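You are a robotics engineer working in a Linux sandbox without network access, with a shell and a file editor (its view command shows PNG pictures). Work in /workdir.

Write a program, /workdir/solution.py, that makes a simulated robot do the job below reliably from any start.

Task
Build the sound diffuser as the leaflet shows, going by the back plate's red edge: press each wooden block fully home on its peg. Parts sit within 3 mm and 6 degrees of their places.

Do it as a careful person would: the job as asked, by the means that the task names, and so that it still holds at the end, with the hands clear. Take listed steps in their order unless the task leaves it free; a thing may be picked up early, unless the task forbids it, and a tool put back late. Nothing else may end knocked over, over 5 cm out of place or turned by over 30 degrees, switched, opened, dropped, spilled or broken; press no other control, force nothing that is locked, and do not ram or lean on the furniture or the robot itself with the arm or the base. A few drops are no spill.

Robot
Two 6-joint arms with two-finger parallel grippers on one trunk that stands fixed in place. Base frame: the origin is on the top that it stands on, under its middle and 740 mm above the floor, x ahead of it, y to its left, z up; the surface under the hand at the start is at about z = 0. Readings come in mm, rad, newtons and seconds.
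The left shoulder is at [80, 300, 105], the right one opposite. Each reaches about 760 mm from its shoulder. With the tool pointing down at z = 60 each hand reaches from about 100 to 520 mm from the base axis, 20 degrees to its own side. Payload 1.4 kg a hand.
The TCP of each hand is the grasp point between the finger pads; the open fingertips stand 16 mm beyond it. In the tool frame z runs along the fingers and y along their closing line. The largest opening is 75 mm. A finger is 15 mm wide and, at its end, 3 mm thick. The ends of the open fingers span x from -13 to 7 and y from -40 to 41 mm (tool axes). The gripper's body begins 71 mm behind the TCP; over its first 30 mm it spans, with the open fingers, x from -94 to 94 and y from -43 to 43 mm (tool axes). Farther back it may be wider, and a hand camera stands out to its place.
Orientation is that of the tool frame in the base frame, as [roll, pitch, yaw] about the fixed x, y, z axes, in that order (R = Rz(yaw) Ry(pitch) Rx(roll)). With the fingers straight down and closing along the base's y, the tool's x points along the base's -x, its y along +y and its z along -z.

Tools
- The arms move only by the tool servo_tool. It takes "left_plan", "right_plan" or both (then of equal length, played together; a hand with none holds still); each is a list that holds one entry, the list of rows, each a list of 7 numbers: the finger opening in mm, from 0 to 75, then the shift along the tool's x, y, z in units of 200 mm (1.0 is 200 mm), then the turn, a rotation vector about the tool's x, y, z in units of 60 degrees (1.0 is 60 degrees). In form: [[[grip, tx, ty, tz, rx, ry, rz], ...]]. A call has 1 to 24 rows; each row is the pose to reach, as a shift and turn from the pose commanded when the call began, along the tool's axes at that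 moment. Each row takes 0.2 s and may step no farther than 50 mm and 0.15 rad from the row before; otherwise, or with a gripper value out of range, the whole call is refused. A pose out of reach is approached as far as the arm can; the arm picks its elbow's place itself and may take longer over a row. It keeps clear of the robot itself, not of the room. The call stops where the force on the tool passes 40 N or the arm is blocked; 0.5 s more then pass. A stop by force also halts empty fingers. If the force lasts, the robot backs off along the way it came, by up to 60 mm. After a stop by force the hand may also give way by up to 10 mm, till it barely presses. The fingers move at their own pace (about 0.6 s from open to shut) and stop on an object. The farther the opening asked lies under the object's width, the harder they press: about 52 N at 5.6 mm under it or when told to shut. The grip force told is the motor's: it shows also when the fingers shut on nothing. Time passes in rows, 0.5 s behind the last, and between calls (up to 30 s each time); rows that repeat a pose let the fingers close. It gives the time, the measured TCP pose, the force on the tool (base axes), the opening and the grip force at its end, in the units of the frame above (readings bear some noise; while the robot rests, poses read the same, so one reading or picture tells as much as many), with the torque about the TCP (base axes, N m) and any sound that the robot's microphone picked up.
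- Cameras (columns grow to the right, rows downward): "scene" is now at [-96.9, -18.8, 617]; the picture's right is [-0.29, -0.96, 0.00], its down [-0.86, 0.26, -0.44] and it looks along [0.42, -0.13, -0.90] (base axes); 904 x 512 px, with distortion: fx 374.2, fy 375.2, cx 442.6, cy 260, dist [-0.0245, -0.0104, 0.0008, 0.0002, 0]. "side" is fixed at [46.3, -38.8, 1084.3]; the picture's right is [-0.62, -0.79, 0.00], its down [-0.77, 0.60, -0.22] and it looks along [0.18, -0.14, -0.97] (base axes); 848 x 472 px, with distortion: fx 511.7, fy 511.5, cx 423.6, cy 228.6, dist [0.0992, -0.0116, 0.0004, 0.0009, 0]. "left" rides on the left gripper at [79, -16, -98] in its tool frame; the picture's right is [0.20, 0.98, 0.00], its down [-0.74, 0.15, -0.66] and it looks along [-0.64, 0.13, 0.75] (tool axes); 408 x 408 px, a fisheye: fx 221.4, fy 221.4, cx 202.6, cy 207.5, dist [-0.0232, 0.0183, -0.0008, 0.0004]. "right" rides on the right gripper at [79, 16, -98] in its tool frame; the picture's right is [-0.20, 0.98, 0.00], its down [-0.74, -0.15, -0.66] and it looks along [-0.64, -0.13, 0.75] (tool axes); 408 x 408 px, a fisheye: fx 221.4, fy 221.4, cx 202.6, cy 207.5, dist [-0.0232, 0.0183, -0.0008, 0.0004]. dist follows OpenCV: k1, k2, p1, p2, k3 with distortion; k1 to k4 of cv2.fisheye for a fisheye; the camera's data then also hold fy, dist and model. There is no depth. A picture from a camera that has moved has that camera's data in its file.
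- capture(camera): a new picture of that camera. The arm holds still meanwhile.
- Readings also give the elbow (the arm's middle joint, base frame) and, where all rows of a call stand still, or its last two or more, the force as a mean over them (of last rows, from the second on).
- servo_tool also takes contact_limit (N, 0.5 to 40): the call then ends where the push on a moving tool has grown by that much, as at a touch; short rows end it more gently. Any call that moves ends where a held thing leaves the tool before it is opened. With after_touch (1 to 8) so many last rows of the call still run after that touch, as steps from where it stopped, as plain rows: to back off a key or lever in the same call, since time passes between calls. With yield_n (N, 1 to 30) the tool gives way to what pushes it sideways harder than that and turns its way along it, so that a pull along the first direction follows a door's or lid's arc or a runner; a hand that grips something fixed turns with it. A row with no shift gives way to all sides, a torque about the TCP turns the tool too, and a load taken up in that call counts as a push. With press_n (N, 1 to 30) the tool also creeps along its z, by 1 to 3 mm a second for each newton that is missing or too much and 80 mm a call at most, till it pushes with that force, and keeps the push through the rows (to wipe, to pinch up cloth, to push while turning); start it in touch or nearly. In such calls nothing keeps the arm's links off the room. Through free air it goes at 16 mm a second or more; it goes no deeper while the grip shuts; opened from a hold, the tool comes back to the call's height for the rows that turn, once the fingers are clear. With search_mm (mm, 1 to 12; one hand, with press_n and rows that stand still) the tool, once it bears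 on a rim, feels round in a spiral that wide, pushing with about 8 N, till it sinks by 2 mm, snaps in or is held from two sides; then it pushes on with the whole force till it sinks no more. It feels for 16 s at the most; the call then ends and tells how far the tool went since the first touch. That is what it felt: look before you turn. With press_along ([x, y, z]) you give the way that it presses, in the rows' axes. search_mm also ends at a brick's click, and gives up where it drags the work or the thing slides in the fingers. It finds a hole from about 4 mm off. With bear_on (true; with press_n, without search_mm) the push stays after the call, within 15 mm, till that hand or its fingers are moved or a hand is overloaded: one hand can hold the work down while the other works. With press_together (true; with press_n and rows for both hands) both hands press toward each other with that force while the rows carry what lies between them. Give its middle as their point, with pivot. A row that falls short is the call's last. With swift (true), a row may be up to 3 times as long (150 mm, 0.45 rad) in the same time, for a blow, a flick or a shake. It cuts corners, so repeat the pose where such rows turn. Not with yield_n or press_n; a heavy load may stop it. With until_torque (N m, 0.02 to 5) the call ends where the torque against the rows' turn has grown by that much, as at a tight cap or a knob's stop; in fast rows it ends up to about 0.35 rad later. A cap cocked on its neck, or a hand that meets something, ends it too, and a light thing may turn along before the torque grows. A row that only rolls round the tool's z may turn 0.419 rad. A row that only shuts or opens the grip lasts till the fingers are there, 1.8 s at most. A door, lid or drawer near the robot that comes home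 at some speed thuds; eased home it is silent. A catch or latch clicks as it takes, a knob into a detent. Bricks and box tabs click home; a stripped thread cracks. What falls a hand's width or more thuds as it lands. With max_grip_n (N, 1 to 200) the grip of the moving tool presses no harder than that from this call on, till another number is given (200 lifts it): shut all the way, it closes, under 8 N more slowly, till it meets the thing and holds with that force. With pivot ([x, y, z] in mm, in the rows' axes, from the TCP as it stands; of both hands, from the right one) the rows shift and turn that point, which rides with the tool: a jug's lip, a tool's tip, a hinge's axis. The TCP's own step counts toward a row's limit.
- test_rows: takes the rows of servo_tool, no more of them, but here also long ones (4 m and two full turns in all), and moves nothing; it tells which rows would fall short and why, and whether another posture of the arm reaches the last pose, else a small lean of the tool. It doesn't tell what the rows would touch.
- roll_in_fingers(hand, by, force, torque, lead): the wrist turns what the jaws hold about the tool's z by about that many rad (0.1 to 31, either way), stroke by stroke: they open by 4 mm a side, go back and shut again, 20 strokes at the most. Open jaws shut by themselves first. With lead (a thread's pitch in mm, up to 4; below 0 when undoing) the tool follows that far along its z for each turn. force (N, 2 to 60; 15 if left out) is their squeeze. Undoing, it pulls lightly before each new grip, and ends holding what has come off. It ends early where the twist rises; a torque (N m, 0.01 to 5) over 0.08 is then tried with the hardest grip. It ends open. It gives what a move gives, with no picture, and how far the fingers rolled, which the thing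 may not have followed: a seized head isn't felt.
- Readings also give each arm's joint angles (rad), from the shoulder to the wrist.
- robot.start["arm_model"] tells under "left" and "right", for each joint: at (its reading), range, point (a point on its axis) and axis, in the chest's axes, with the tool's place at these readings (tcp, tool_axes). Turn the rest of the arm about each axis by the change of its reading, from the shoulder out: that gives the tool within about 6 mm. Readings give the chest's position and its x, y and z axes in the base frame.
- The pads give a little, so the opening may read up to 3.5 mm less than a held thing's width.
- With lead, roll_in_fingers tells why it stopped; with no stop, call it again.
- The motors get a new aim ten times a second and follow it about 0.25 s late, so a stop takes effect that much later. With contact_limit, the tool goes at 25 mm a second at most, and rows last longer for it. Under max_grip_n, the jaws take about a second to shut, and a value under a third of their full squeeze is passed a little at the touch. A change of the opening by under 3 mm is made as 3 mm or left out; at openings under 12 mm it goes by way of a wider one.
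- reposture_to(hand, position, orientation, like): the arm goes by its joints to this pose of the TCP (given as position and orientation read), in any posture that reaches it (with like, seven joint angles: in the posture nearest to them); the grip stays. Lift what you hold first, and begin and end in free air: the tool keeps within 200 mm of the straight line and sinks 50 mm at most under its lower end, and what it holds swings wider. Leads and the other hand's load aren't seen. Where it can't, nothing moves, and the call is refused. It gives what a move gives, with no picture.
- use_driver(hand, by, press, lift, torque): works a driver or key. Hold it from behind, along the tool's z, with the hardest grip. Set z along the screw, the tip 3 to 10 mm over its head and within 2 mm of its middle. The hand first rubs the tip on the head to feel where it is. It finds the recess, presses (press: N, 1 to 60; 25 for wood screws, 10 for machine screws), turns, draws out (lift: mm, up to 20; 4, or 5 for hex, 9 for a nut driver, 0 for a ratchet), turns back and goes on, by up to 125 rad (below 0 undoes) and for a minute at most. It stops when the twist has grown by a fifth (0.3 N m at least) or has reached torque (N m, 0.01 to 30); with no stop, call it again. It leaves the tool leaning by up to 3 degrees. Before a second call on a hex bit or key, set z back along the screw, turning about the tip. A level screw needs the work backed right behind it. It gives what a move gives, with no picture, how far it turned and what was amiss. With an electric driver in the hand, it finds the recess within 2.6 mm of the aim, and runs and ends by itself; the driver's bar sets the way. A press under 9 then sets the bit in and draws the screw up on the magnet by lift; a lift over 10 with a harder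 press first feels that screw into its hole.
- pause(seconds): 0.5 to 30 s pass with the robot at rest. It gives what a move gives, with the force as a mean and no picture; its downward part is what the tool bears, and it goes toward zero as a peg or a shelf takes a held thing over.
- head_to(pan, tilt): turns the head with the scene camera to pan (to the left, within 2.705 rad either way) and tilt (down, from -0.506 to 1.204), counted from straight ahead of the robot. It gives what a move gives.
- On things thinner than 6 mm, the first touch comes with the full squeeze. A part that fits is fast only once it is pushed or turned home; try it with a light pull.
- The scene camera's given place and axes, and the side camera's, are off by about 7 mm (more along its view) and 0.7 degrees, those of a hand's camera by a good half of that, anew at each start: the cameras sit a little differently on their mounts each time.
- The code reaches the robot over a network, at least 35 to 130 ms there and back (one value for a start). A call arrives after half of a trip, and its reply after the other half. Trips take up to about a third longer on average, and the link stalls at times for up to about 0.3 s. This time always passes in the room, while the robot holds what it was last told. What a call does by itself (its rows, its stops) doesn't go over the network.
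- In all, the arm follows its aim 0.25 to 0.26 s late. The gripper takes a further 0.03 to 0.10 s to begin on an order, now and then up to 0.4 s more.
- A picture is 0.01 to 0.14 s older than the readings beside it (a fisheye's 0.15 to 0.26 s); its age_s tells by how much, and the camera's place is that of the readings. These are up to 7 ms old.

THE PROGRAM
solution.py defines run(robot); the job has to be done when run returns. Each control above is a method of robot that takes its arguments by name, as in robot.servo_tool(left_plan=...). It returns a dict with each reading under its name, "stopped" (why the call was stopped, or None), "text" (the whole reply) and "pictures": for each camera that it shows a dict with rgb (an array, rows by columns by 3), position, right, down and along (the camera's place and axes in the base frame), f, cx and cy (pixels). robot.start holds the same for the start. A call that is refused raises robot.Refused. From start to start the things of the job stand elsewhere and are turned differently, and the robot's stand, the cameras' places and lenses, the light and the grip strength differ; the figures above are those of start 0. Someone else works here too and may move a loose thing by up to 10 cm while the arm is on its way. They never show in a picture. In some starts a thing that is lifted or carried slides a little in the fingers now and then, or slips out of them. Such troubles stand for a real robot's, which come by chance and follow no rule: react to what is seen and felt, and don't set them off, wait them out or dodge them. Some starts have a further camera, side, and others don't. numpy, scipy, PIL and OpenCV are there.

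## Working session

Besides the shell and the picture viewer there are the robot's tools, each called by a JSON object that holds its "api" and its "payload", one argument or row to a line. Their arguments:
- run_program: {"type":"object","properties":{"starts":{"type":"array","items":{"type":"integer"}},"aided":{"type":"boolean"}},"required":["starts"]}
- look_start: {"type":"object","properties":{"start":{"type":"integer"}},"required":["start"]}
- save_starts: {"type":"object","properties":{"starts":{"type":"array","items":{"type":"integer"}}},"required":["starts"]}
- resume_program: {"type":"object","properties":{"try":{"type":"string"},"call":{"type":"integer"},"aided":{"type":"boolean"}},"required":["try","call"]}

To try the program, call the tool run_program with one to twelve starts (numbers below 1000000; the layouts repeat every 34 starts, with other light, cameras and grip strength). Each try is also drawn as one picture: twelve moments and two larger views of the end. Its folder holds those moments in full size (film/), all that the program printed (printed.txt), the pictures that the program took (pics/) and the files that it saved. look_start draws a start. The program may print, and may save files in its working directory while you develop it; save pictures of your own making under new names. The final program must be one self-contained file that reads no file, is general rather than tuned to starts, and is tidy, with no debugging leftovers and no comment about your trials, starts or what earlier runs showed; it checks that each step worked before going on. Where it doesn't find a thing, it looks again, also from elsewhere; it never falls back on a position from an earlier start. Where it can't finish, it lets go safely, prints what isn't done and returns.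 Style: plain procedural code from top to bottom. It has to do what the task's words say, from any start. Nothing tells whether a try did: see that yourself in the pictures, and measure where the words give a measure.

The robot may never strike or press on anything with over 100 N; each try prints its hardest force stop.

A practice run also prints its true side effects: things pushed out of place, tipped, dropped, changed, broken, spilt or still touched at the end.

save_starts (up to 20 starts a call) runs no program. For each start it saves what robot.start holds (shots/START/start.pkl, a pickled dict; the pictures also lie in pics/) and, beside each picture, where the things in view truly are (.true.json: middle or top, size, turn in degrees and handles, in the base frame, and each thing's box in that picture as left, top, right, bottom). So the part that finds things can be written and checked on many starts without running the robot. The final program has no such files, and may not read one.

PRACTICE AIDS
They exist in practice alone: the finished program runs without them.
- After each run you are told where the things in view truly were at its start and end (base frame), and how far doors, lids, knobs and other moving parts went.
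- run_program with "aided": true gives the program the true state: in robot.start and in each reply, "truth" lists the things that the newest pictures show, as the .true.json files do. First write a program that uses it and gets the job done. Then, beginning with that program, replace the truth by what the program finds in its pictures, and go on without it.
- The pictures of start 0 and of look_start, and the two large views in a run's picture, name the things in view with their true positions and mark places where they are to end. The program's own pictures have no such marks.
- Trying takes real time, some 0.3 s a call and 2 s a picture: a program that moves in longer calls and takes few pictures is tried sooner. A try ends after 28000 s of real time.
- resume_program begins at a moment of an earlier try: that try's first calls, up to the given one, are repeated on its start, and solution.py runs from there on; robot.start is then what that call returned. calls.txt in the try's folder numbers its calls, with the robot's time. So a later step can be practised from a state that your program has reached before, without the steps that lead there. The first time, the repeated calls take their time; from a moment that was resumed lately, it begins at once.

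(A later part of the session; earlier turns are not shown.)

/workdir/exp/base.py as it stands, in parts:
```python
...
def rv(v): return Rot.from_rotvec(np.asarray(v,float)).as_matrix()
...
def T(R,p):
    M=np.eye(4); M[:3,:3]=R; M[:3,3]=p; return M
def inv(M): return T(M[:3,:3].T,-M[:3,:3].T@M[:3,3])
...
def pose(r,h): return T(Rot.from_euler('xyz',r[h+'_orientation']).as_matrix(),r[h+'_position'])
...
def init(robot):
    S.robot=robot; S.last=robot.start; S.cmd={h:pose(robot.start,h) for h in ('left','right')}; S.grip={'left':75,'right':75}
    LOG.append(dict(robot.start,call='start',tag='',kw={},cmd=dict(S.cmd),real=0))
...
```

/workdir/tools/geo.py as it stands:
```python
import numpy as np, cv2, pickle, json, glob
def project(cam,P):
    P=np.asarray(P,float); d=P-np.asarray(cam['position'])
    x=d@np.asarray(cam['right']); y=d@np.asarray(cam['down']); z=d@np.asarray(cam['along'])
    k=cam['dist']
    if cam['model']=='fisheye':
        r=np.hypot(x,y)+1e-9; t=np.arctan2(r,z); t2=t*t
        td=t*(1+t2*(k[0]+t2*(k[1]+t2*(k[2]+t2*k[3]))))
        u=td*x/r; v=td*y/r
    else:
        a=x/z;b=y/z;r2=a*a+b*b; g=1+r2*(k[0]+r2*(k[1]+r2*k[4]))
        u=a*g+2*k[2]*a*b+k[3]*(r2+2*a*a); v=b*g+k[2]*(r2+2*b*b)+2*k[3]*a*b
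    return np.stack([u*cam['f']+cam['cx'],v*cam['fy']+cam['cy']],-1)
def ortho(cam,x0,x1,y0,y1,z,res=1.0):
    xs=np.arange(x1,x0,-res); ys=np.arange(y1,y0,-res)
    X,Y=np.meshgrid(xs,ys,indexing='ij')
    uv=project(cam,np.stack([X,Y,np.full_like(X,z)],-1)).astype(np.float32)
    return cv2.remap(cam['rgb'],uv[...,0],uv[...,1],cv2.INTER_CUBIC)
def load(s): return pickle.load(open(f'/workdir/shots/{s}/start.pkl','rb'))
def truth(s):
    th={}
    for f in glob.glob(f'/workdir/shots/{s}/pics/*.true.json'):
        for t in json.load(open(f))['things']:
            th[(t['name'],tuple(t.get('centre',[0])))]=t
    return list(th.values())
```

View /workdir/v/a.png

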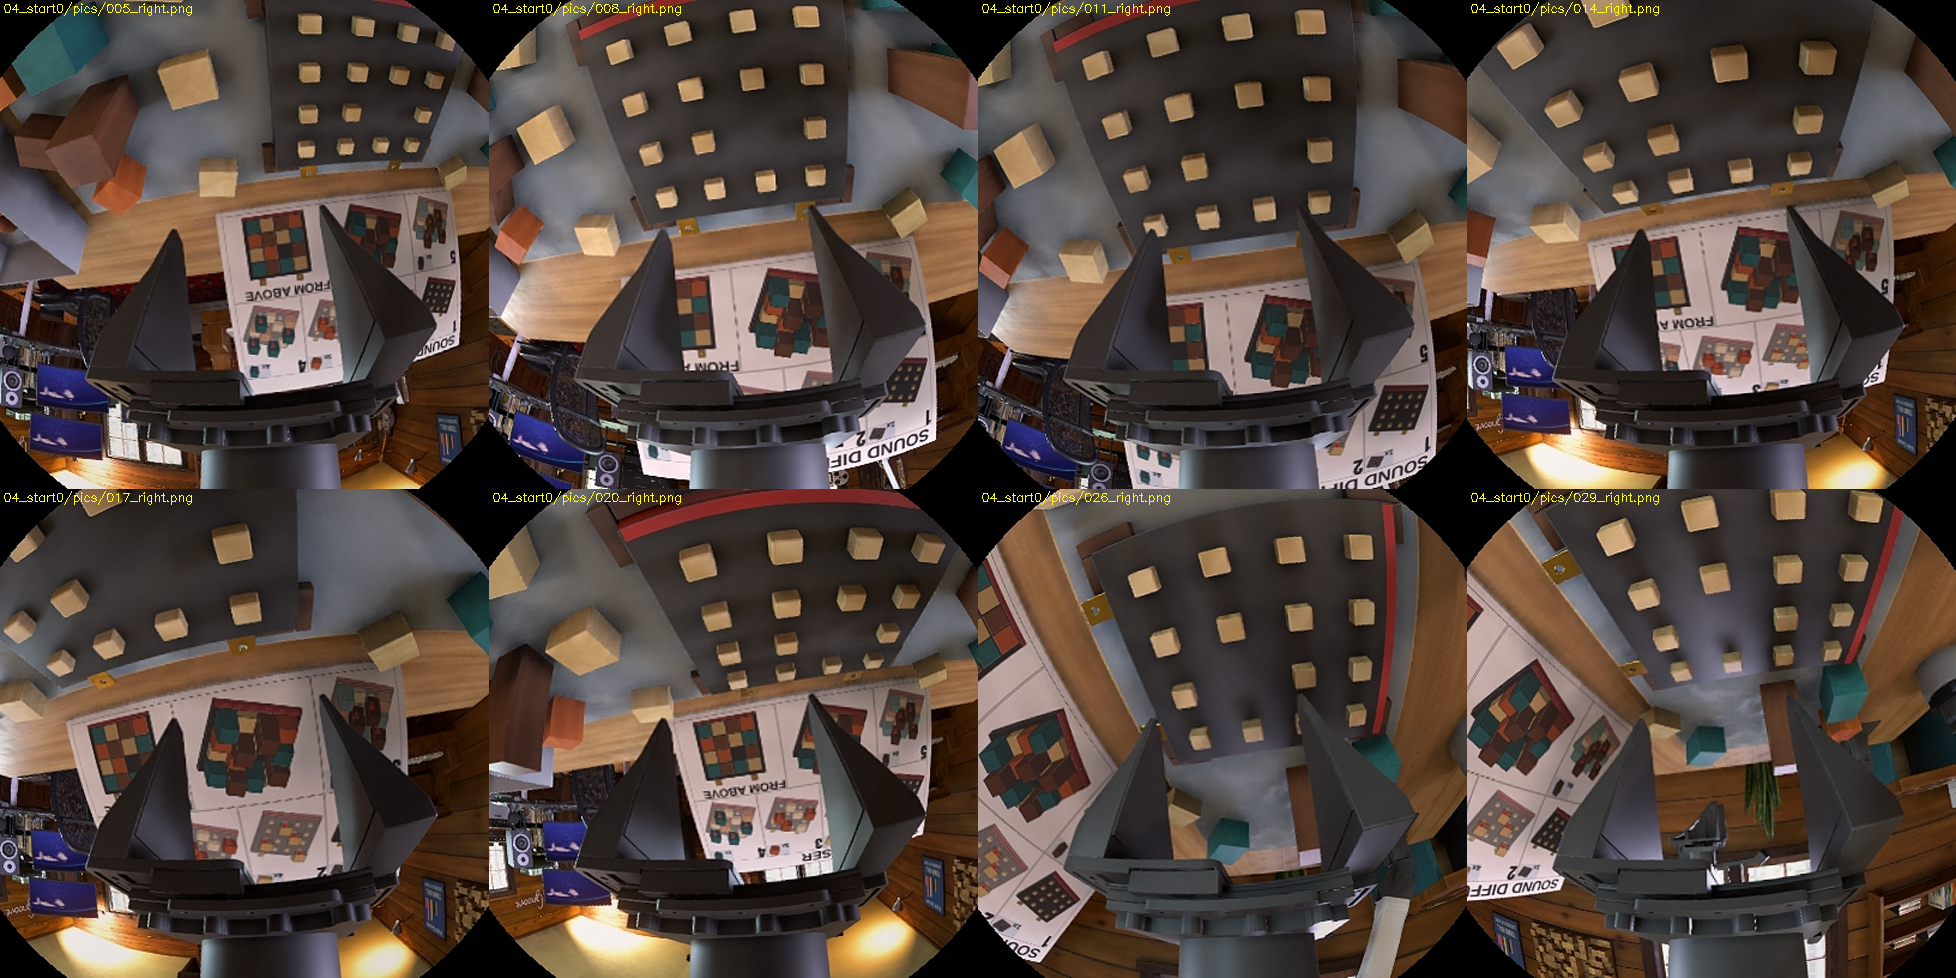

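View /workdir/v/b.png

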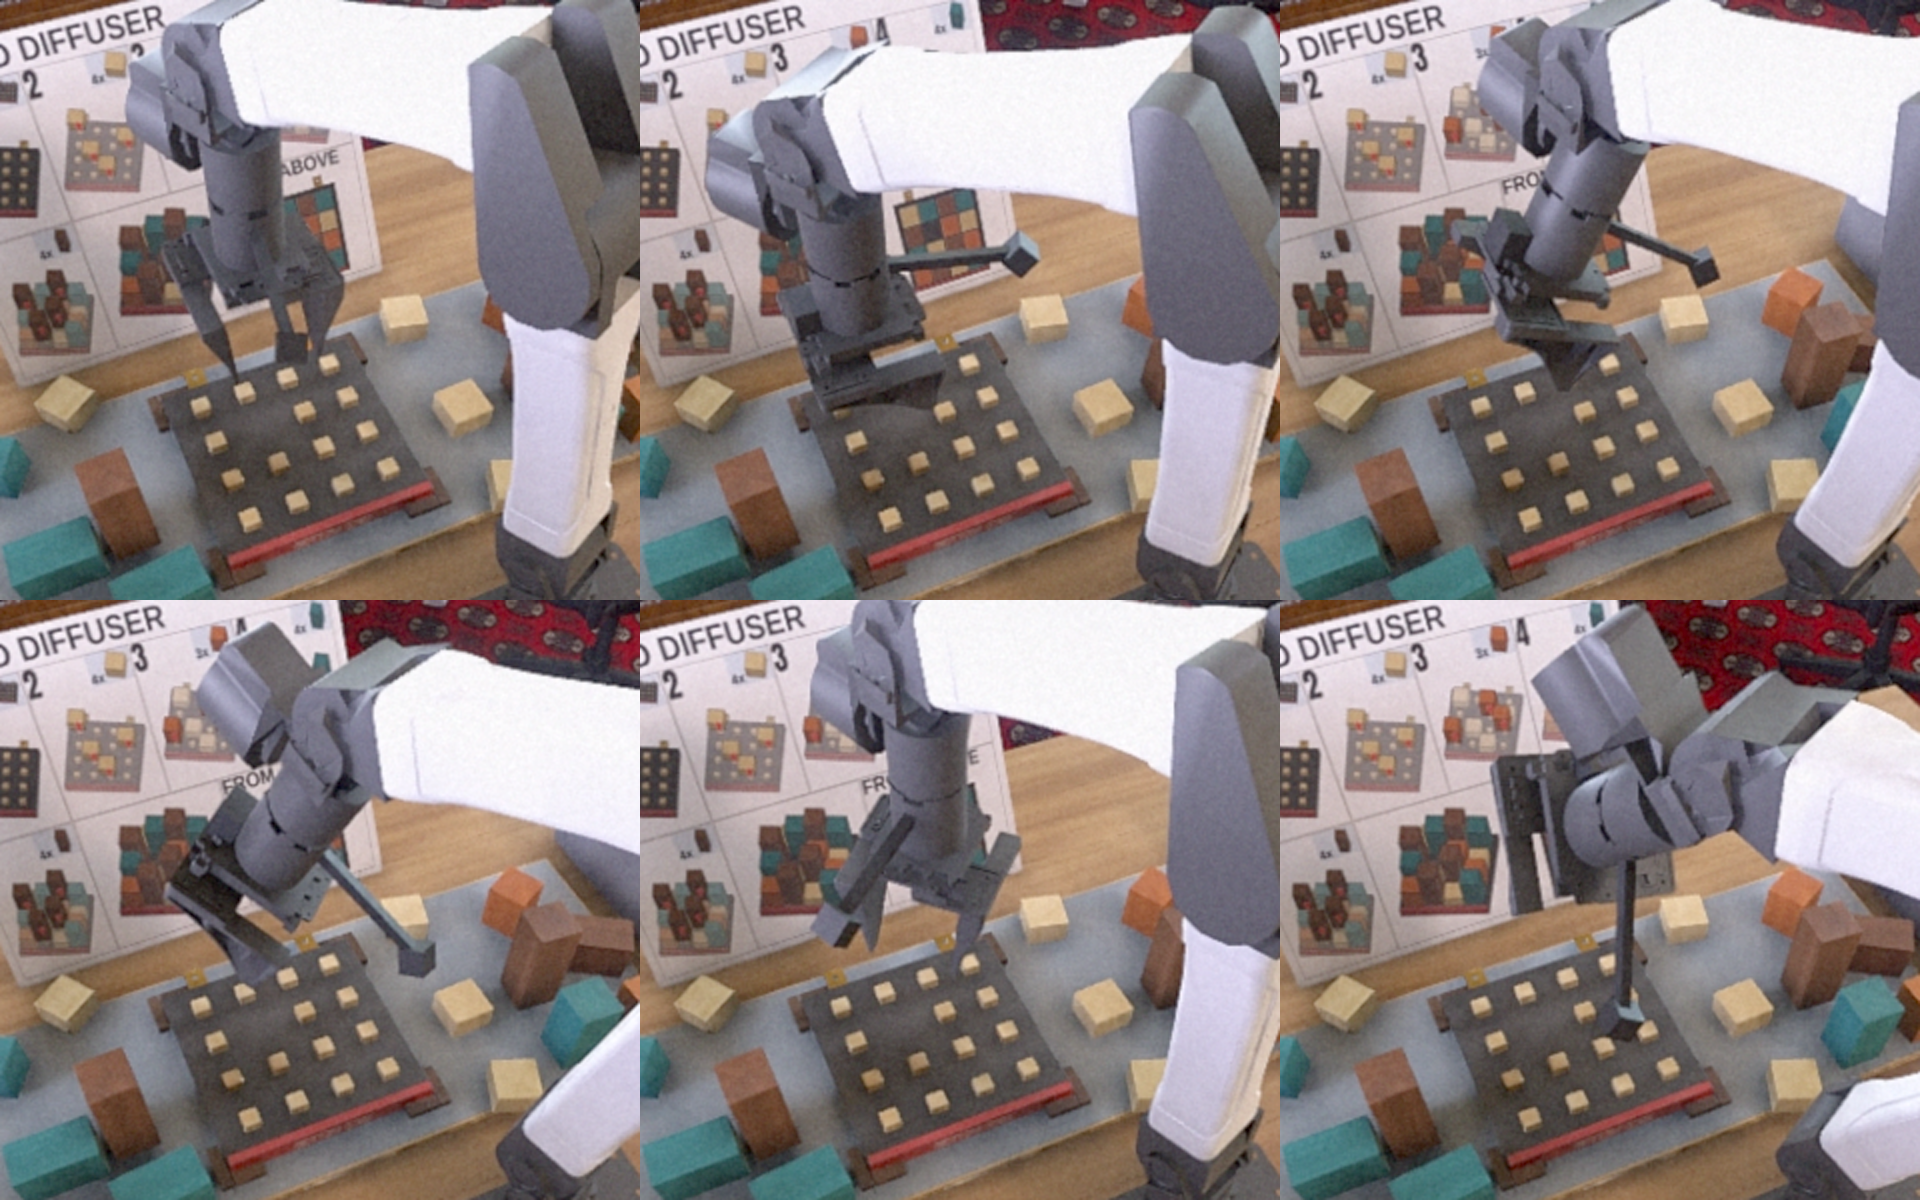

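```bash
cd /workdir; python3 -c "
import cv2,numpy as np
R='runs/004_start0/pics/'
a=cv2.imread(R+'020_right.png')[0:200,50:400]
b=cv2.imread(R+'017_right.png')[0:200,0:350]
M=np.vstack([cv2.resize(x,None,fx=4,fy=4,interpolation=cv2.INTER_CUBIC) for x in (a,b)])
cv2.imwrite('v/b.png',M)"
```

```text
(no output)
```

View /workdir/v/b.png

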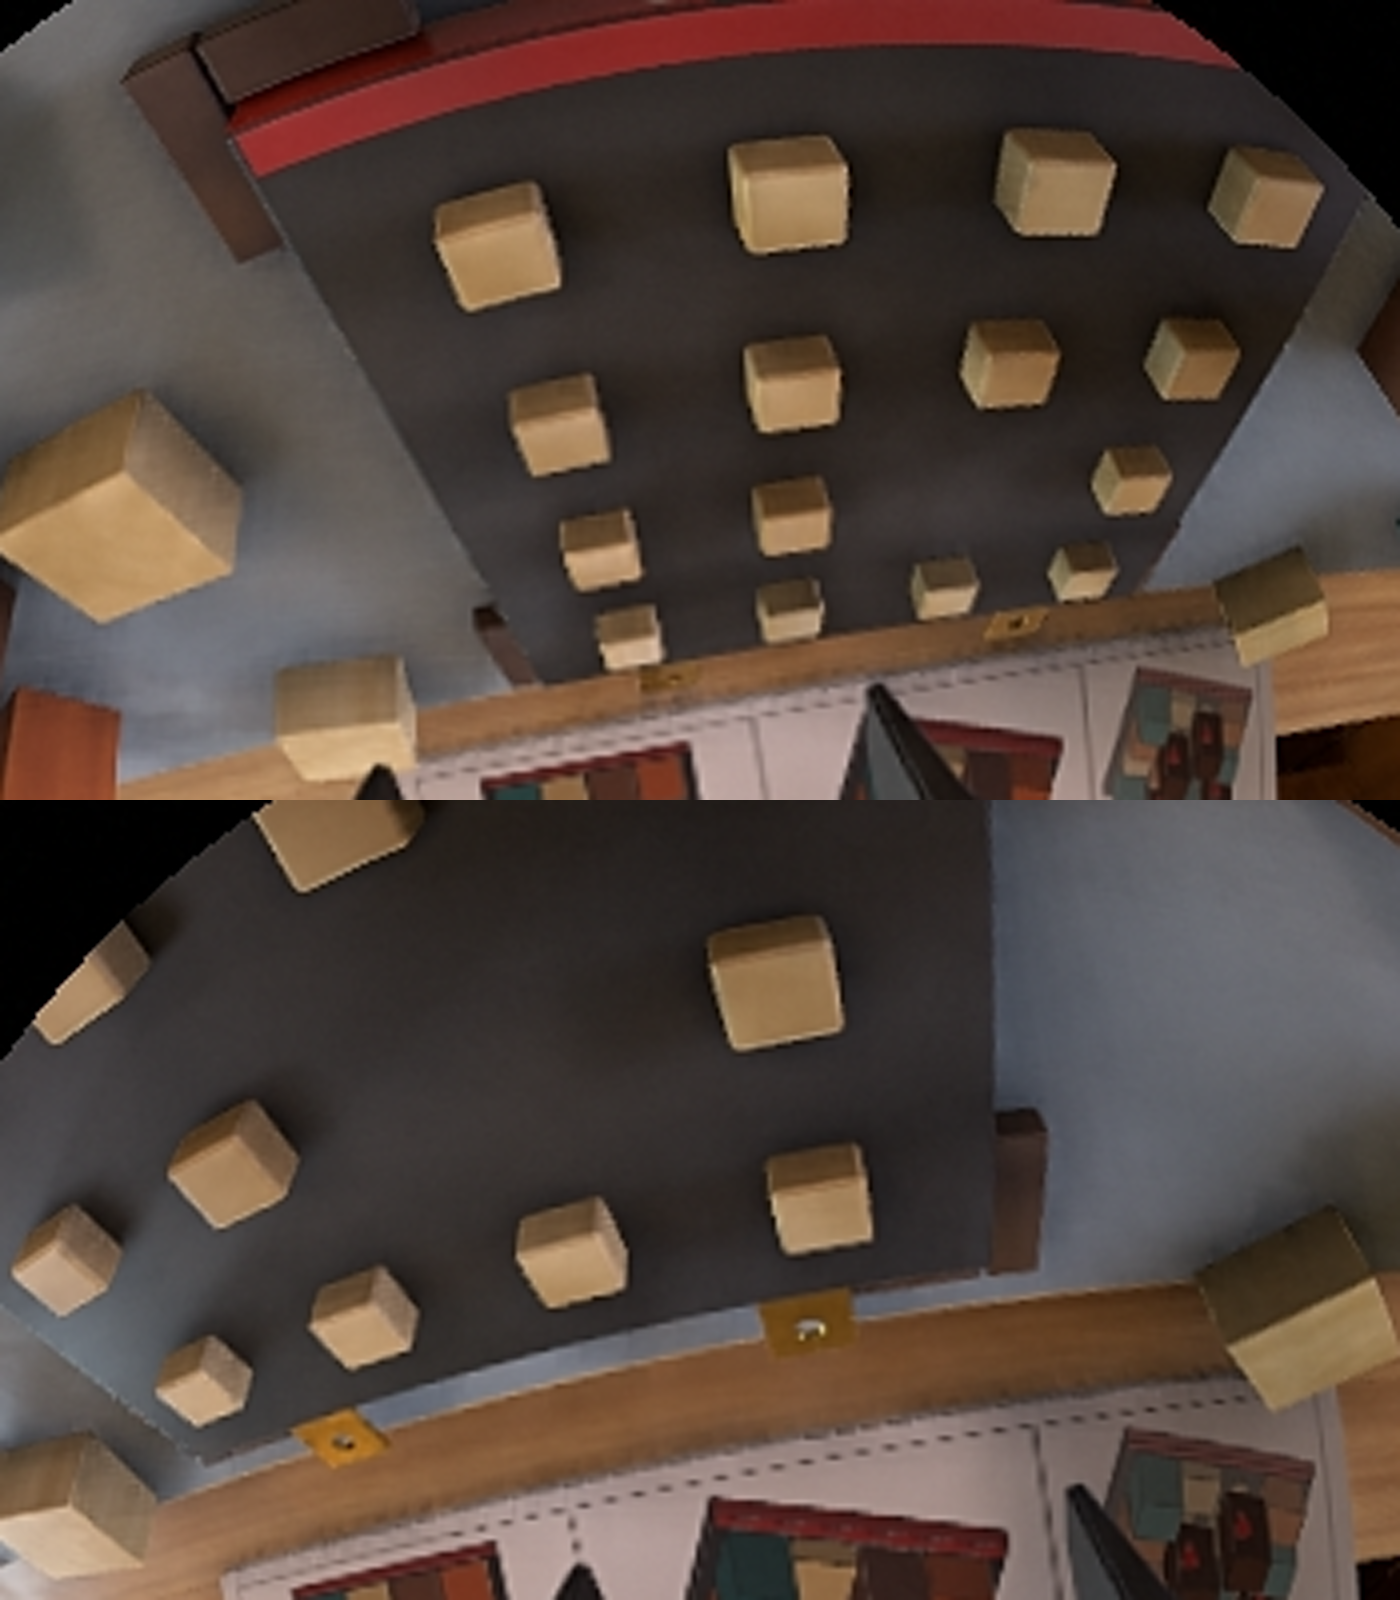

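```bash
cd /workdir; cat > tools/cal1.py <<'E'
import sys; sys.path.insert(0,'tools'); sys.path.insert(0,'exp')
from geo import *
from base import *
from scipy.optimize import least_squares
L=pickle.load(open(sys.argv[1],'rb'))
def campose(c):
    R=np.array([c['right'],c['down'],c['along']]).T; u,_,v=np.linalg.svd(R); return T(u@v,c['position'])
def proj(c,M,P): return project(dict(c,position=M[:3,3],right=M[:3,0],down=M[:3,1],along=M[:3,2]),P)
G=np.array([(1.5-r,1.5-c) for r in range(4) for c in range(4) if (r,c)!=(1,1)])
def pegs(pitch,z,c=(295,-160)): return np.c_[c[0]+G[:,0]*pitch,c[1]+G[:,1]*pitch,np.full(15,z)]
def blobs(im):
    f=im.astype(float); m=((f[...,0]>60)&(f[...,0]>1.3*f[...,2])&(f[...,1]>0.6*f[...,0])).astype(np.uint8)
    n,lab,st,ce=cv2.connectedComponentsWithStats(m)
    return np.array([ce[i] for i in range(1,n) if 60<st[i,4]<1600 and st[i,4]>0.55*st[i,2]*st[i,3]])
def pert(M,x): return T(rv(x[3:])@M[:3,:3],M[:3,3]+x[:3])
out=[]
for i,e in enumerate(L):
    if e['call']=='capture' and e['kw']['camera']=='right':
        c=e['pictures']['right']; M=campose(c); B=blobs(c['rgb']); P=pegs(45,36)
        uv=proj(c,M,P); best=None
        for a in np.arange(-8,8.1,1.5):
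          for b in np.arange(-8,8.1,1.5):
            for g in (-4,0,4):
              x=np.r_[0,0,0,np.radians([a,b,g])]; d=np.linalg.norm(proj(c,pert(M,x),P)[:,None]-B,axis=2).min(1); s=np.minimum(d,12).sum()
              if best is None or s<best[0]: best=(s,x)
        x=best[1]
        for th in (14,10,6,4):
            D=np.linalg.norm(proj(c,pert(M,x),P)[:,None]-B,axis=2); ok=D.min(1)<th; j=D.argmin(1)
            r=least_squares(lambda x:np.r_[(proj(c,pert(M,x),P[ok])-B[j[ok]]).ravel(),x[:3]/20,x[3:]*10],x,loss='soft_l1'); x=r.x
        k=max(k for k in range(i) if 'right_position' in L[k]); tool=pose(L[k],'right'); tt=pert(M,x)@inv(M)@tool
        print(e['tag'],ok.sum(),'rms %.2f'%np.sqrt(np.mean(r.fun**2)),'cam',np.round(x[:3],1),'rot',np.round(np.degrees(x[3:]),1),'tcp',np.round(tt[:3,3]-tool[:3,3],1),'q',L[k]['right_joint angles'])
        out.append((i,pert(M,x)))
pickle.dump(out,open('/tmp/init.pkl','wb'))
E
python3 tools/cal1.py runs/004_start0/log.pkl
```

```text
0 15 rms 0.22 cam [-5.6 -7.3 -1.8] rot [ 0.6 -1.   3. ] tcp [-3.9 -1.1  0. ] q [0.0, -0.255, 0.0, 1.799, 1.274, 1.553, -0.019]
1 15 rms 0.17 cam [-4.2 -4.  -7.2] rot [ 1.  -2.1  1.6] tcp [-0.4 -0.2 -4.4] q [0.419, 0.272, 0.0, 1.422, 1.44, 1.585, 0.407]
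2 15 rms 0.25 cam [-7.5 -2.  -2.3] rot [-0.1 -1.   0.8] tcp [-5.6 -1.  -0.9] q [0.419, 0.271, 0.0, 1.562, 1.311, 1.585, 0.414]
3 12 rms 0.19 cam [-7.6 -4.4 -1.7] rot [0.  0.2 1.5] tcp [-7.4 -1.5 -2.2] q [0.548, -0.129, 0.0, 2.039, 0.803, 1.813, 0.485]
4 7 rms 0.19 cam [-3.3 -3.7 -2.3] rot [ 0.1 -0.4  1.4] tcp [-2.6 -0.8 -1.4] q [0.625, 0.129, 0.0, 1.78, 0.799, 1.852, 0.553]
5 11 rms 0.23 cam [-1.7 -0.6 -2.3] rot [ 0.5 -1.7  0.8] tcp [-0.2  1.4  1. ] q [0.429, -0.532, 0.0, 2.299, 0.873, 1.789, 0.384]
6 13 rms 0.39 cam [-2.1 -1.6 -5.1] rot [ 0.7 -1.3  1.8] tcp [-0.   2.4 -2.8] q [0.787, -0.021, 0.0, 1.897, 1.07, 1.77, 0.759]
7 14 rms 0.22 cam [-3.2  0.8 -5.7] rot [ 1.6 -1.2 -0.6] tcp [-0.4  3.3 -3.1] q [0.604, 0.195, 0.0, 1.672, 1.264, 1.58, -0.953]
8 15 rms 0.62 cam [-0.3 -1.3 -1.2] rot [-0.2 -1.8  0.3] tcp [ 0.5 -1.4 -1.1] q [0.344, 0.016, 0.0, 1.801, 1.15, 1.105, -1.173]
9 12 rms 0.26 cam [ 1.2 -4.2 -2.8] rot [ 0.4 -1.2  2.6] tcp [-1.2  0.2 -0.4] q [0.419, -0.159, 0.0, 1.988, 0.834, 1.377, -0.335]
10 15 rms 0.21 cam [-10.1  -1.5  -3.5] rot [ 0.7 -2.4  2.4] tcp [-3.4  1.8 -2.2] q [0.354, 0.168, 0.0, 1.63, 1.335, 1.587, 1.114]
11 15 rms 0.30 cam [-5.2 -0.3 -5. ] rot [-0.1 -1.7 -0.4] tcp [-2.2 -1.  -2.6] q [0.187, 0.143, 0.0, 1.719, 1.166, 1.082, 0.227]
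12 15 rms 0.17 cam [-3.9 -0.7 -4.8] rot [ 2.1 -0.9  1. ] tcp [-1.9  4.1 -5. ] q [0.534, 0.387, 0.0, 1.375, 1.515, 1.798, 0.545]
13 9 rms 0.19 cam [-8.8 -2.6 -3.1] rot [-1.2 -0.1  0.9] tcp [-8.6 -1.  -2.6] q [0.476, -0.456, 0.0, 2.135, 0.684, 1.758, 0.501]
14 15 rms 0.18 cam [-4.  -1.  -7.1] rot [ 0.4 -2.3  0.7] tcp [-0.2  0.6 -3.7] q [0.328, 0.187, 0.0, 1.709, 1.157, 1.365, 0.342]
ax 15 rms 0.19 cam [-5.2 -2.8 -5.1] rot [ 0.8 -1.8  1. ] tcp [-2.2 -0.1 -2.4] q [0.323, 0.208, 0.0, 1.693, 1.168, 1.361, 0.333]
ax 15 rms 0.16 cam [-5.2 -3.1 -5.1] rot [ 0.7 -1.7  0.8] tcp [-2.3 -0.7 -2.6] q [0.323, 0.208, 0.0, 1.689, 1.168, 1.361, 0.332]
ax 15 rms 0.16 cam [-4.6 -3.1 -5. ] rot [ 0.6 -1.7  0.9] tcp [-1.8 -0.9 -2.6] q [0.323, 0.206, 0.0, 1.688, 1.169, 1.36, 0.332]
```

```bash
cd /workdir; mkdir -p src; cat > exp/vcore.py <<'E'
import numpy as np, cv2
from scipy.spatial.transform import Rotation
def rot(v): return cv2.Rodrigues(np.asarray(v,float))[0]
def rotvec(R): return Rotation.from_matrix(R).as_rotvec()
def frame(R,p):
    M=np.eye(4); M[:3,:3]=R; M[:3,3]=p; return M
def inv(M): return frame(M[:3,:3].T,-M[:3,:3].T@M[:3,3])
def apply(M,P): return P@M[:3,:3].T+M[:3,3]
def nudge(M,x): return frame(rot(x[3:])@M[:3,:3],M[:3,3]+x[:3])
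def offset(A,B): return np.r_[A[:3,3]-B[:3,3],rotvec(A[:3,:3]@B[:3,:3].T)]
def make_view(pic):
    u,_,v=np.linalg.svd(np.array([pic['right'],pic['down'],pic['along']],float).T)
    rgb=np.asarray(pic['rgb']).astype(np.float32)
    return {'pose':frame(u@v,pic['position']),'rgb':rgb,'f':np.array([pic['f'],pic.get('fy',pic['f'])]),'c':np.array([pic['cx'],pic['cy']]),
            'dist':np.r_[pic.get('dist',[]),np.zeros(5)],'fish':pic.get('model')=='fisheye','size':np.array(rgb.shape[1::-1])}
def to_pixels(view,X):
    x,y,z=X[...,0],X[...,1],X[...,2]; k=view['dist']
    if view['fish']:
        r=np.hypot(x,y)+1e-9; t=np.arctan2(r,z); s=np.minimum(t*t,2.0)
        g=t*(1+s*(k[0]+s*(k[1]+s*(k[2]+s*k[3]))))/r
        u,v=g*x,g*y
    else:
        z=np.maximum(z,1.0); a,b=x/z,y/z; s=np.minimum(a*a+b*b,2.5); g=1+s*(k[0]+s*(k[1]+s*k[4]))
        u=a*g+2*k[2]*a*b+k[3]*(s+2*a*a); v=b*g+k[2]*(s+2*b*b)+2*k[3]*a*b
    return np.stack([u,v],-1)*view['f']+view['c']
def project(view,P): return to_pixels(view,(P-view['pose'][:3,3])@view['pose'][:3,:3])
def sample(img,uv):
    m=uv.reshape(-1,2).astype(np.float32); n=len(m); w=1024; pad=(-n)%w
    m=np.concatenate([m,np.zeros((pad,2),np.float32)]).reshape(-1,w,2)
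    o=cv2.remap(img,m,None,cv2.INTER_LINEAR,borderMode=cv2.BORDER_REPLICATE)
    return o.reshape((-1,)+img.shape[2:])[:n].reshape(uv.shape[:-1]+img.shape[2:])
def inside(view,uv,m=4):
    ok=((uv>m)&(uv<view['size']-1-m)).all(-1)
    if view['fish']: ok&=np.linalg.norm(uv-view['c'],axis=-1)<232-m
    return ok
def ray_entry(eye,P,poses,halves):
    R=poses[:,:3,:3]; o=np.einsum('nij,ni->nj',R,eye-poses[:,:3,3]); d=np.einsum('nij,mi->mnj',R,P-eye)
    d=np.where(np.abs(d)<1e-9,1e-9,d); s=np.sign(d)*halves
    a=((-s-o)/d).max(-1); b=((s-o)/d).min(-1)
    return np.where((a<b)&(a>0),a,np.inf)
K=8
def edge_model(half):
    pts=[];nrm=[];tan=[]
    for a in range(3):
        b,c=(a+1)%3,(a+2)%3; n=int(np.ceil(half[a]/24)); e=np.eye(3)
        t=np.linspace(-1,1,n*K).reshape(n,K)*(half[a]-min(2.5,0.3*half[a]))
        for sb in(-1,1):
            for sc in(-1,1):
                for row in t:
                    pts.append(row[:,None]*e[a]+sb*half[b]*e[b]+sc*half[c]*e[c]); nrm.append([sb*e[b],sc*e[c]]); tan.append(e[a])
    return np.array(pts),np.array(nrm),np.array(tan)
E
cat > tools/cal2.py <<'E'
import sys; sys.path.insert(0,'tools'); sys.path.insert(0,'exp')
import pickle
from vcore import *
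from scipy.optimize import least_squares
L=pickle.load(open('runs/004_start0/log.pkl','rb')); init=pickle.load(open('/tmp/init.pkl','rb'))
G=np.array([(1.5-r,1.5-c) for r in range(4) for c in range(4) if (r,c)!=(1,1)])*45
# ortho pictures of the plate with the fitted poses
ims=[]
for i,M in [init[k] for k in (1,2,5,7,10,11)]:
    v=make_view(L[i]['pictures']['right']); v['pose']=M
    xs=np.arange(450,140,-.5); ys=np.arange(-10,-310,-.5); X,Y=np.meshgrid(xs,ys,indexing='ij')
    im=sample(v['rgb'],project(v,np.stack([X,Y,X*0+30],-1)))[...,::-1].astype(np.uint8).copy()
    for d in(-100,100):
        cv2.line(im,(0,int((450-295-d)*2)),(600,int((450-295-d)*2)),(0,255,0),1); cv2.line(im,(int((150-d)*2),0),(int((150-d)*2),620),(0,255,0),1)
    ims.append(im)
cv2.imwrite('v/a.png',np.vstack([np.hstack(ims[:3]),np.hstack(ims[3:])]))
E
python3 tools/cal2.py
```

```text
(no output)
```

View /workdir/v/a.png

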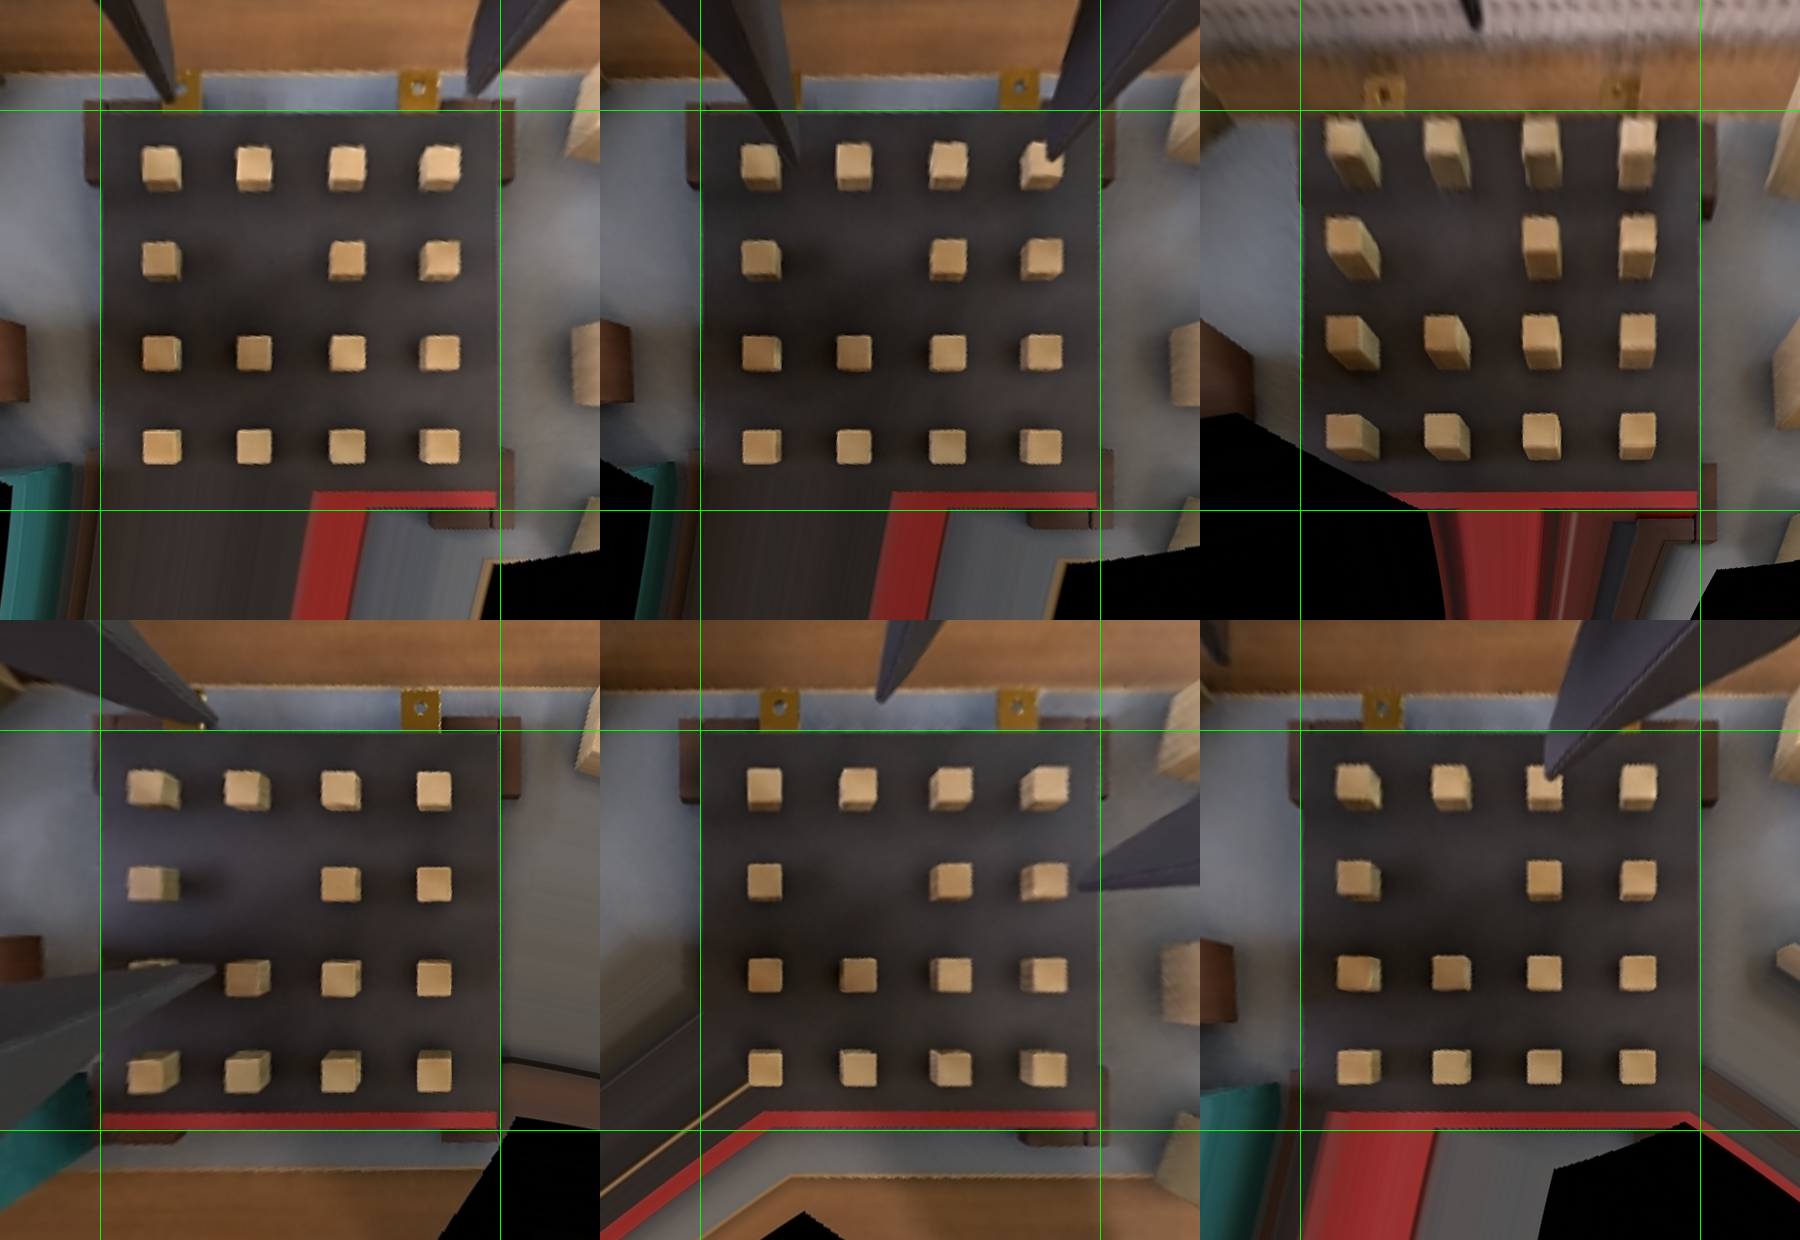

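```bash
cd /workdir; cat >> exp/vcore.py <<'E'
SMOOTH=np.exp(-0.5*((np.arange(K)[:,None]-np.arange(K))/1.5)**2)
def edge_points(view,boxes,idx,mask=None):
    eye=view['pose'][:3,3]
    poses=np.array([b['pose'] for b in boxes]); halves=np.array([b['half'] for b in boxes])
    out=[]
    for i in idx:
        b=boxes[i]; pts,nrm,tan=edge_model(b['half']); R=b['pose'][:3,:3]
        d=(eye-b['pose'][:3,3])@R-pts[:,K//2]; f=np.einsum('sjk,sk->sj',nrm,d)/np.linalg.norm(d,axis=1)[:,None]
        keep=(f.max(1)>0)&((f.min(1)<0)|((f.min(1)>0.15)&b.get('crease',True)))
        out.append((np.full(keep.sum(),i),pts[keep],apply(b['pose'],pts[keep]),tan[keep]@R.T,nrm[keep].sum(1)@R.T,f.min(1)[keep]<0))
    own,loc,P,tan,nrm,sil=[np.concatenate(x) for x in zip(*out)]
    uv=project(view,P); t=project(view,P+0.5*tan[:,None])-uv; t/=np.linalg.norm(t,axis=-1,keepdims=True)+1e-9
    n=t[...,::-1]*[1,-1]; n*=np.sign(((project(view,P+0.5*nrm[:,None])-uv)*n).sum(-1))[...,None]
    ok=inside(view,uv)
    if mask is not None: ok&=sample(mask,uv)<0.5
    Q=(P+0.6*nrm[:,None]).reshape(-1,3); e=ray_entry(eye,Q,poses,halves+0.2); e[np.arange(len(Q)),np.repeat(own,K)]=np.inf
    ok&=(e.min(1)>1-2.5/np.linalg.norm(Q-eye,axis=1)).reshape(ok.shape)
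    return dict(own=own,loc=loc,P=P,uv=uv,n=n,t=t,ok=ok,sil=sil)
def measure(view,e,reach,gamma=1.0):
    s=np.arange(-reach-1,reach+1.01,0.5)
    img=(view['rgb']/255)**gamma
    uv=e['uv'][:,:,None]+e['n'][:,:,None]*s[:,None]
    prof=sum(sample(img,uv+e['t'][:,:,None]*a) for a in(-1,0,1))/3
    g=(prof[:,:,2:]-prof[:,:,:-2])*e['ok'][...,None,None]
    g=np.einsum('jk,skoc->sjoc',SMOOTH,g)/(e['ok']@SMOOTH+1e-6)[...,None,None]
    g=np.linalg.norm(g,axis=-1); s=s[1:-1]
    k=(g*np.exp(-0.5*(s/reach)**2))[...,1:-1].argmax(-1)[...,None]+1
    a,b,c=[np.take_along_axis(g,k+d,-1)[...,0] for d in(-1,0,1)]
    off=s[k[...,0]]+0.5*np.clip(0.5*(a-c)/np.minimum(a-2*b+c,-1e-9),-1,1)
    return off,b
E
cat > tools/cal2.py <<'E'
import sys; sys.path.insert(0,'tools'); sys.path.insert(0,'exp')
import pickle
from vcore import *
from scipy.optimize import least_squares
from scipy.spatial.transform import Rotation as Rot
L=pickle.load(open('runs/004_start0/log.pkl','rb')); init=pickle.load(open('/tmp/init.pkl','rb'))
gamma=float(sys.argv[1])
G=np.array([(1.5-r,1.5-c) for r in range(4) for c in range(4) if (r,c)!=(1,1)])
tr=[t for t in L[0]['truth'] if 'block' in t['name']]
names='pitch pegw ptop pegtop cx cy half strip bx0 bx1 by0 by1 grow'.split()
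g0=np.array([45.5,16,28,41,295,-160,100,9,172,416,-522,202,0.])
def tpose(t):
    R=rot([0,0,np.radians(t['yaw'])])
    if t['tilt']>45: R=R@rot([0,np.pi/2,0])
    return frame(R,t['centre'])
def model(g):
    p,w,zt,zp,cx,cy,h,st,x0,x1,y0,y1,gr=g; B=[]
    def box(lo,hi,**k): lo=np.array(lo);hi=np.array(hi); B.append(dict(pose=frame(np.eye(3),(lo+hi)/2),half=(hi-lo)/2,**k))
    for a,b in G: box([cx+a*p-w/2,cy+b*p-w/2,zt],[cx+a*p+w/2,cy+b*p+w/2,zp],crease=False)
    box([cx-h+st,cy-h,12],[cx+h,cy+h,zt]); box([cx-h,cy-h,12],[cx-h+st,cy+h,zt+0.01]); box([x0,y0,0],[x1,y1,12])
    for t in tr: B.append(dict(pose=tpose(t),half=np.array(t['size'])/2+gr))
    return B
views=[]
for i,M in init[:15]:
    v=make_view(L[i]['pictures']['right']); v['pose']=M; views.append(v)
for i in (2,6): views.append(make_view(L[i]['pictures']['scene'])); views[-1]['pose']=nudge(views[-1]['pose'],np.zeros(6))
mask=np.zeros((408,408),np.float32); cv2.fillPoly(mask,[np.array([[0,330],[70,290],[140,183],[155,183],[165,300],[262,300],[258,165],[275,165],[370,265],[408,330],[408,408],[0,408]])],1)
views=views[:15]
g=g0.copy()
for it,reach in enumerate((4,3,2,2,1.5)):
    B=model(g); data=[]
    for v in views:
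        e=edge_points(v,B,range(len(B)),mask); off,st=measure(v,e,reach,gamma)
        ok=e['ok']&(st>0.03**gamma*2)
        own=np.repeat(e['own'],K).reshape(ok.shape)[ok]; h=np.array([b['half'] for b in B])[own]
        # board and plate: top edges only
        u=e['loc'][ok]/h; keep=~(np.isin(own,(15,16,17))&(u[:,2]<0.99))
        data.append((own[keep],u[keep],(e['uv']+e['n']*off[...,None])[ok][keep],e['n'][ok][keep]))
    def res(x):
        B=model(x[:len(g)]); poses=np.array([b['pose'] for b in B]); hs=np.array([b['half'] for b in B]); r=[]
        for k,(v,(own,u,m,n)) in enumerate(zip(views,data)):
            P=np.einsum('nij,nj->ni',poses[own,:3,:3],u*hs[own])+poses[own,:3,3]
            r.append(((project(dict(v,pose=nudge(v['pose'],x[len(g)+6*k:][:6])),P)-m)*n).sum(1))
        return np.concatenate(r)
    r=least_squares(res,np.r_[g,np.zeros(6*len(views))],loss='cauchy',f_scale=0.4,x_scale=np.r_[np.ones(len(g)),np.tile([1,1,1,.005,.005,.005],len(views))],max_nfev=8)
    g=r.x[:len(g)]
    for k,v in enumerate(views): v['pose']=nudge(v['pose'],r.x[len(g)+6*k:][:6])
    print(it,len(r.fun),np.median(np.abs(r.fun)),dict(zip(names,np.round(g,2).tolist())))
ims=[]
for v,(own,u,m,n) in list(zip(views,data))[::2][:6]:
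    im=cv2.resize(v['rgb'][...,::-1].astype(np.uint8),None,fx=1.5,fy=1.5,interpolation=cv2.INTER_CUBIC)
    e=edge_points(v,model(g),range(len(B)),mask)
    for p in e['uv'][e['ok']]: im[int((p[1]+.5)*1.5),int((p[0]+.5)*1.5)]=(0,255,0)
    ims.append(im)
cv2.imwrite('v/a.png',np.vstack([np.hstack(ims[:3]),np.hstack(ims[3:])]))
pickle.dump([(i,v['pose']) for (i,_),v in zip(init,views)],open('/tmp/fit.pkl','wb'))
E
time python3 tools/cal2.py 2.0; python3 tools/cal2.py 1.0
```

```text
0 17209 0.39178060540429493 {'pitch': 45.33, 'pegw': 15.46, 'ptop': 29.53, 'pegtop': 40.39, 'cx': 295.22, 'cy': -159.96, 'half': 99.63, 'strip': 8.62, 'bx0': 172.06, 'bx1': 415.94, 'by0': -522.01, 'by1': 202.02, 'grow': -0.25}
1 17287 0.20007972281345504 {'pitch': 44.99, 'pegw': 15.2, 'ptop': 30.69, 'pegtop': 40.71, 'cx': 295.08, 'cy': -159.88, 'half': 98.75, 'strip': 7.84, 'bx0': 173.03, 'bx1': 415.71, 'by0': -522.27, 'by1': 204.49, 'grow': -0.24}
2 17252 0.18211981994987317 {'pitch': 44.98, 'pegw': 15.21, 'ptop': 30.81, 'pegtop': 40.81, 'cx': 295.02, 'cy': -159.94, 'half': 98.69, 'strip': 7.82, 'bx0': 174.27, 'bx1': 415.27, 'by0': -527.61, 'by1': 206.92, 'grow': -0.24}
3 17246 0.1793691805816664 {'pitch': 44.98, 'pegw': 15.21, 'ptop': 30.79, 'pegtop': 40.8, 'cx': 295.03, 'cy': -159.93, 'half': 98.71, 'strip': 7.82, 'bx0': 175.28, 'bx1': 415.0, 'by0': -528.59, 'by1': 206.83, 'grow': -0.24}
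4 17219 0.17731811339695497 {'pitch': 44.98, 'pegw': 15.22, 'ptop': 30.8, 'pegtop': 40.81, 'cx': 295.03, 'cy': -159.93, 'half': 98.71, 'strip': 7.82, 'bx0': 175.98, 'bx1': 414.78, 'by0': -528.64, 'by1': 206.81, 'grow': -0.24}
0 15884 0.27357228357316327 {'pitch': 45.16, 'pegw': 15.27, 'ptop': 29.39, 'pegtop': 40.34, 'cx': 295.2, 'cy': -159.9, 'half': 99.77, 'strip': 8.82, 'bx0': 172.01, 'bx1': 415.93, 'by0': -522.01, 'by1': 202.02, 'grow': -0.24}
1 15842 0.17879990541110796 {'pitch': 44.97, 'pegw': 15.4, 'ptop': 30.7, 'pegtop': 40.9, 'cx': 295.03, 'cy': -160.04, 'half': 98.69, 'strip': 7.94, 'bx0': 172.17, 'bx1': 414.72, 'by0': -526.78, 'by1': 206.79, 'grow': -0.25}
2 15653 0.15983129533759124 {'pitch': 44.96, 'pegw': 15.41, 'ptop': 30.74, 'pegtop': 40.93, 'cx': 295.0, 'cy': -160.02, 'half': 98.66, 'strip': 7.93, 'bx0': 176.25, 'bx1': 414.21, 'by0': -527.83, 'by1': 207.01, 'grow': -0.25}
3 15638 0.15877635345951435 {'pitch': 44.96, 'pegw': 15.41, 'ptop': 30.72, 'pegtop': 40.91, 'cx': 295.01, 'cy': -160.02, 'half': 98.66, 'strip': 7.93, 'bx0': 176.29, 'bx1': 413.72, 'by0': -528.71, 'by1': 206.97, 'grow': -0.25}
4 15564 0.1561981001825682 {'pitch': 44.96, 'pegw': 15.41, 'ptop': 30.73, 'pegtop': 40.92, 'cx': 295.0, 'cy': -160.02, 'half': 98.66, 'strip': 7.92, 'bx0': 175.77, 'bx1': 413.62, 'by0': -528.7, 'by1': 206.97, 'grow': -0.25}
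real	0m17.237s
user	0m22.839s
sys	0m0.355s
```

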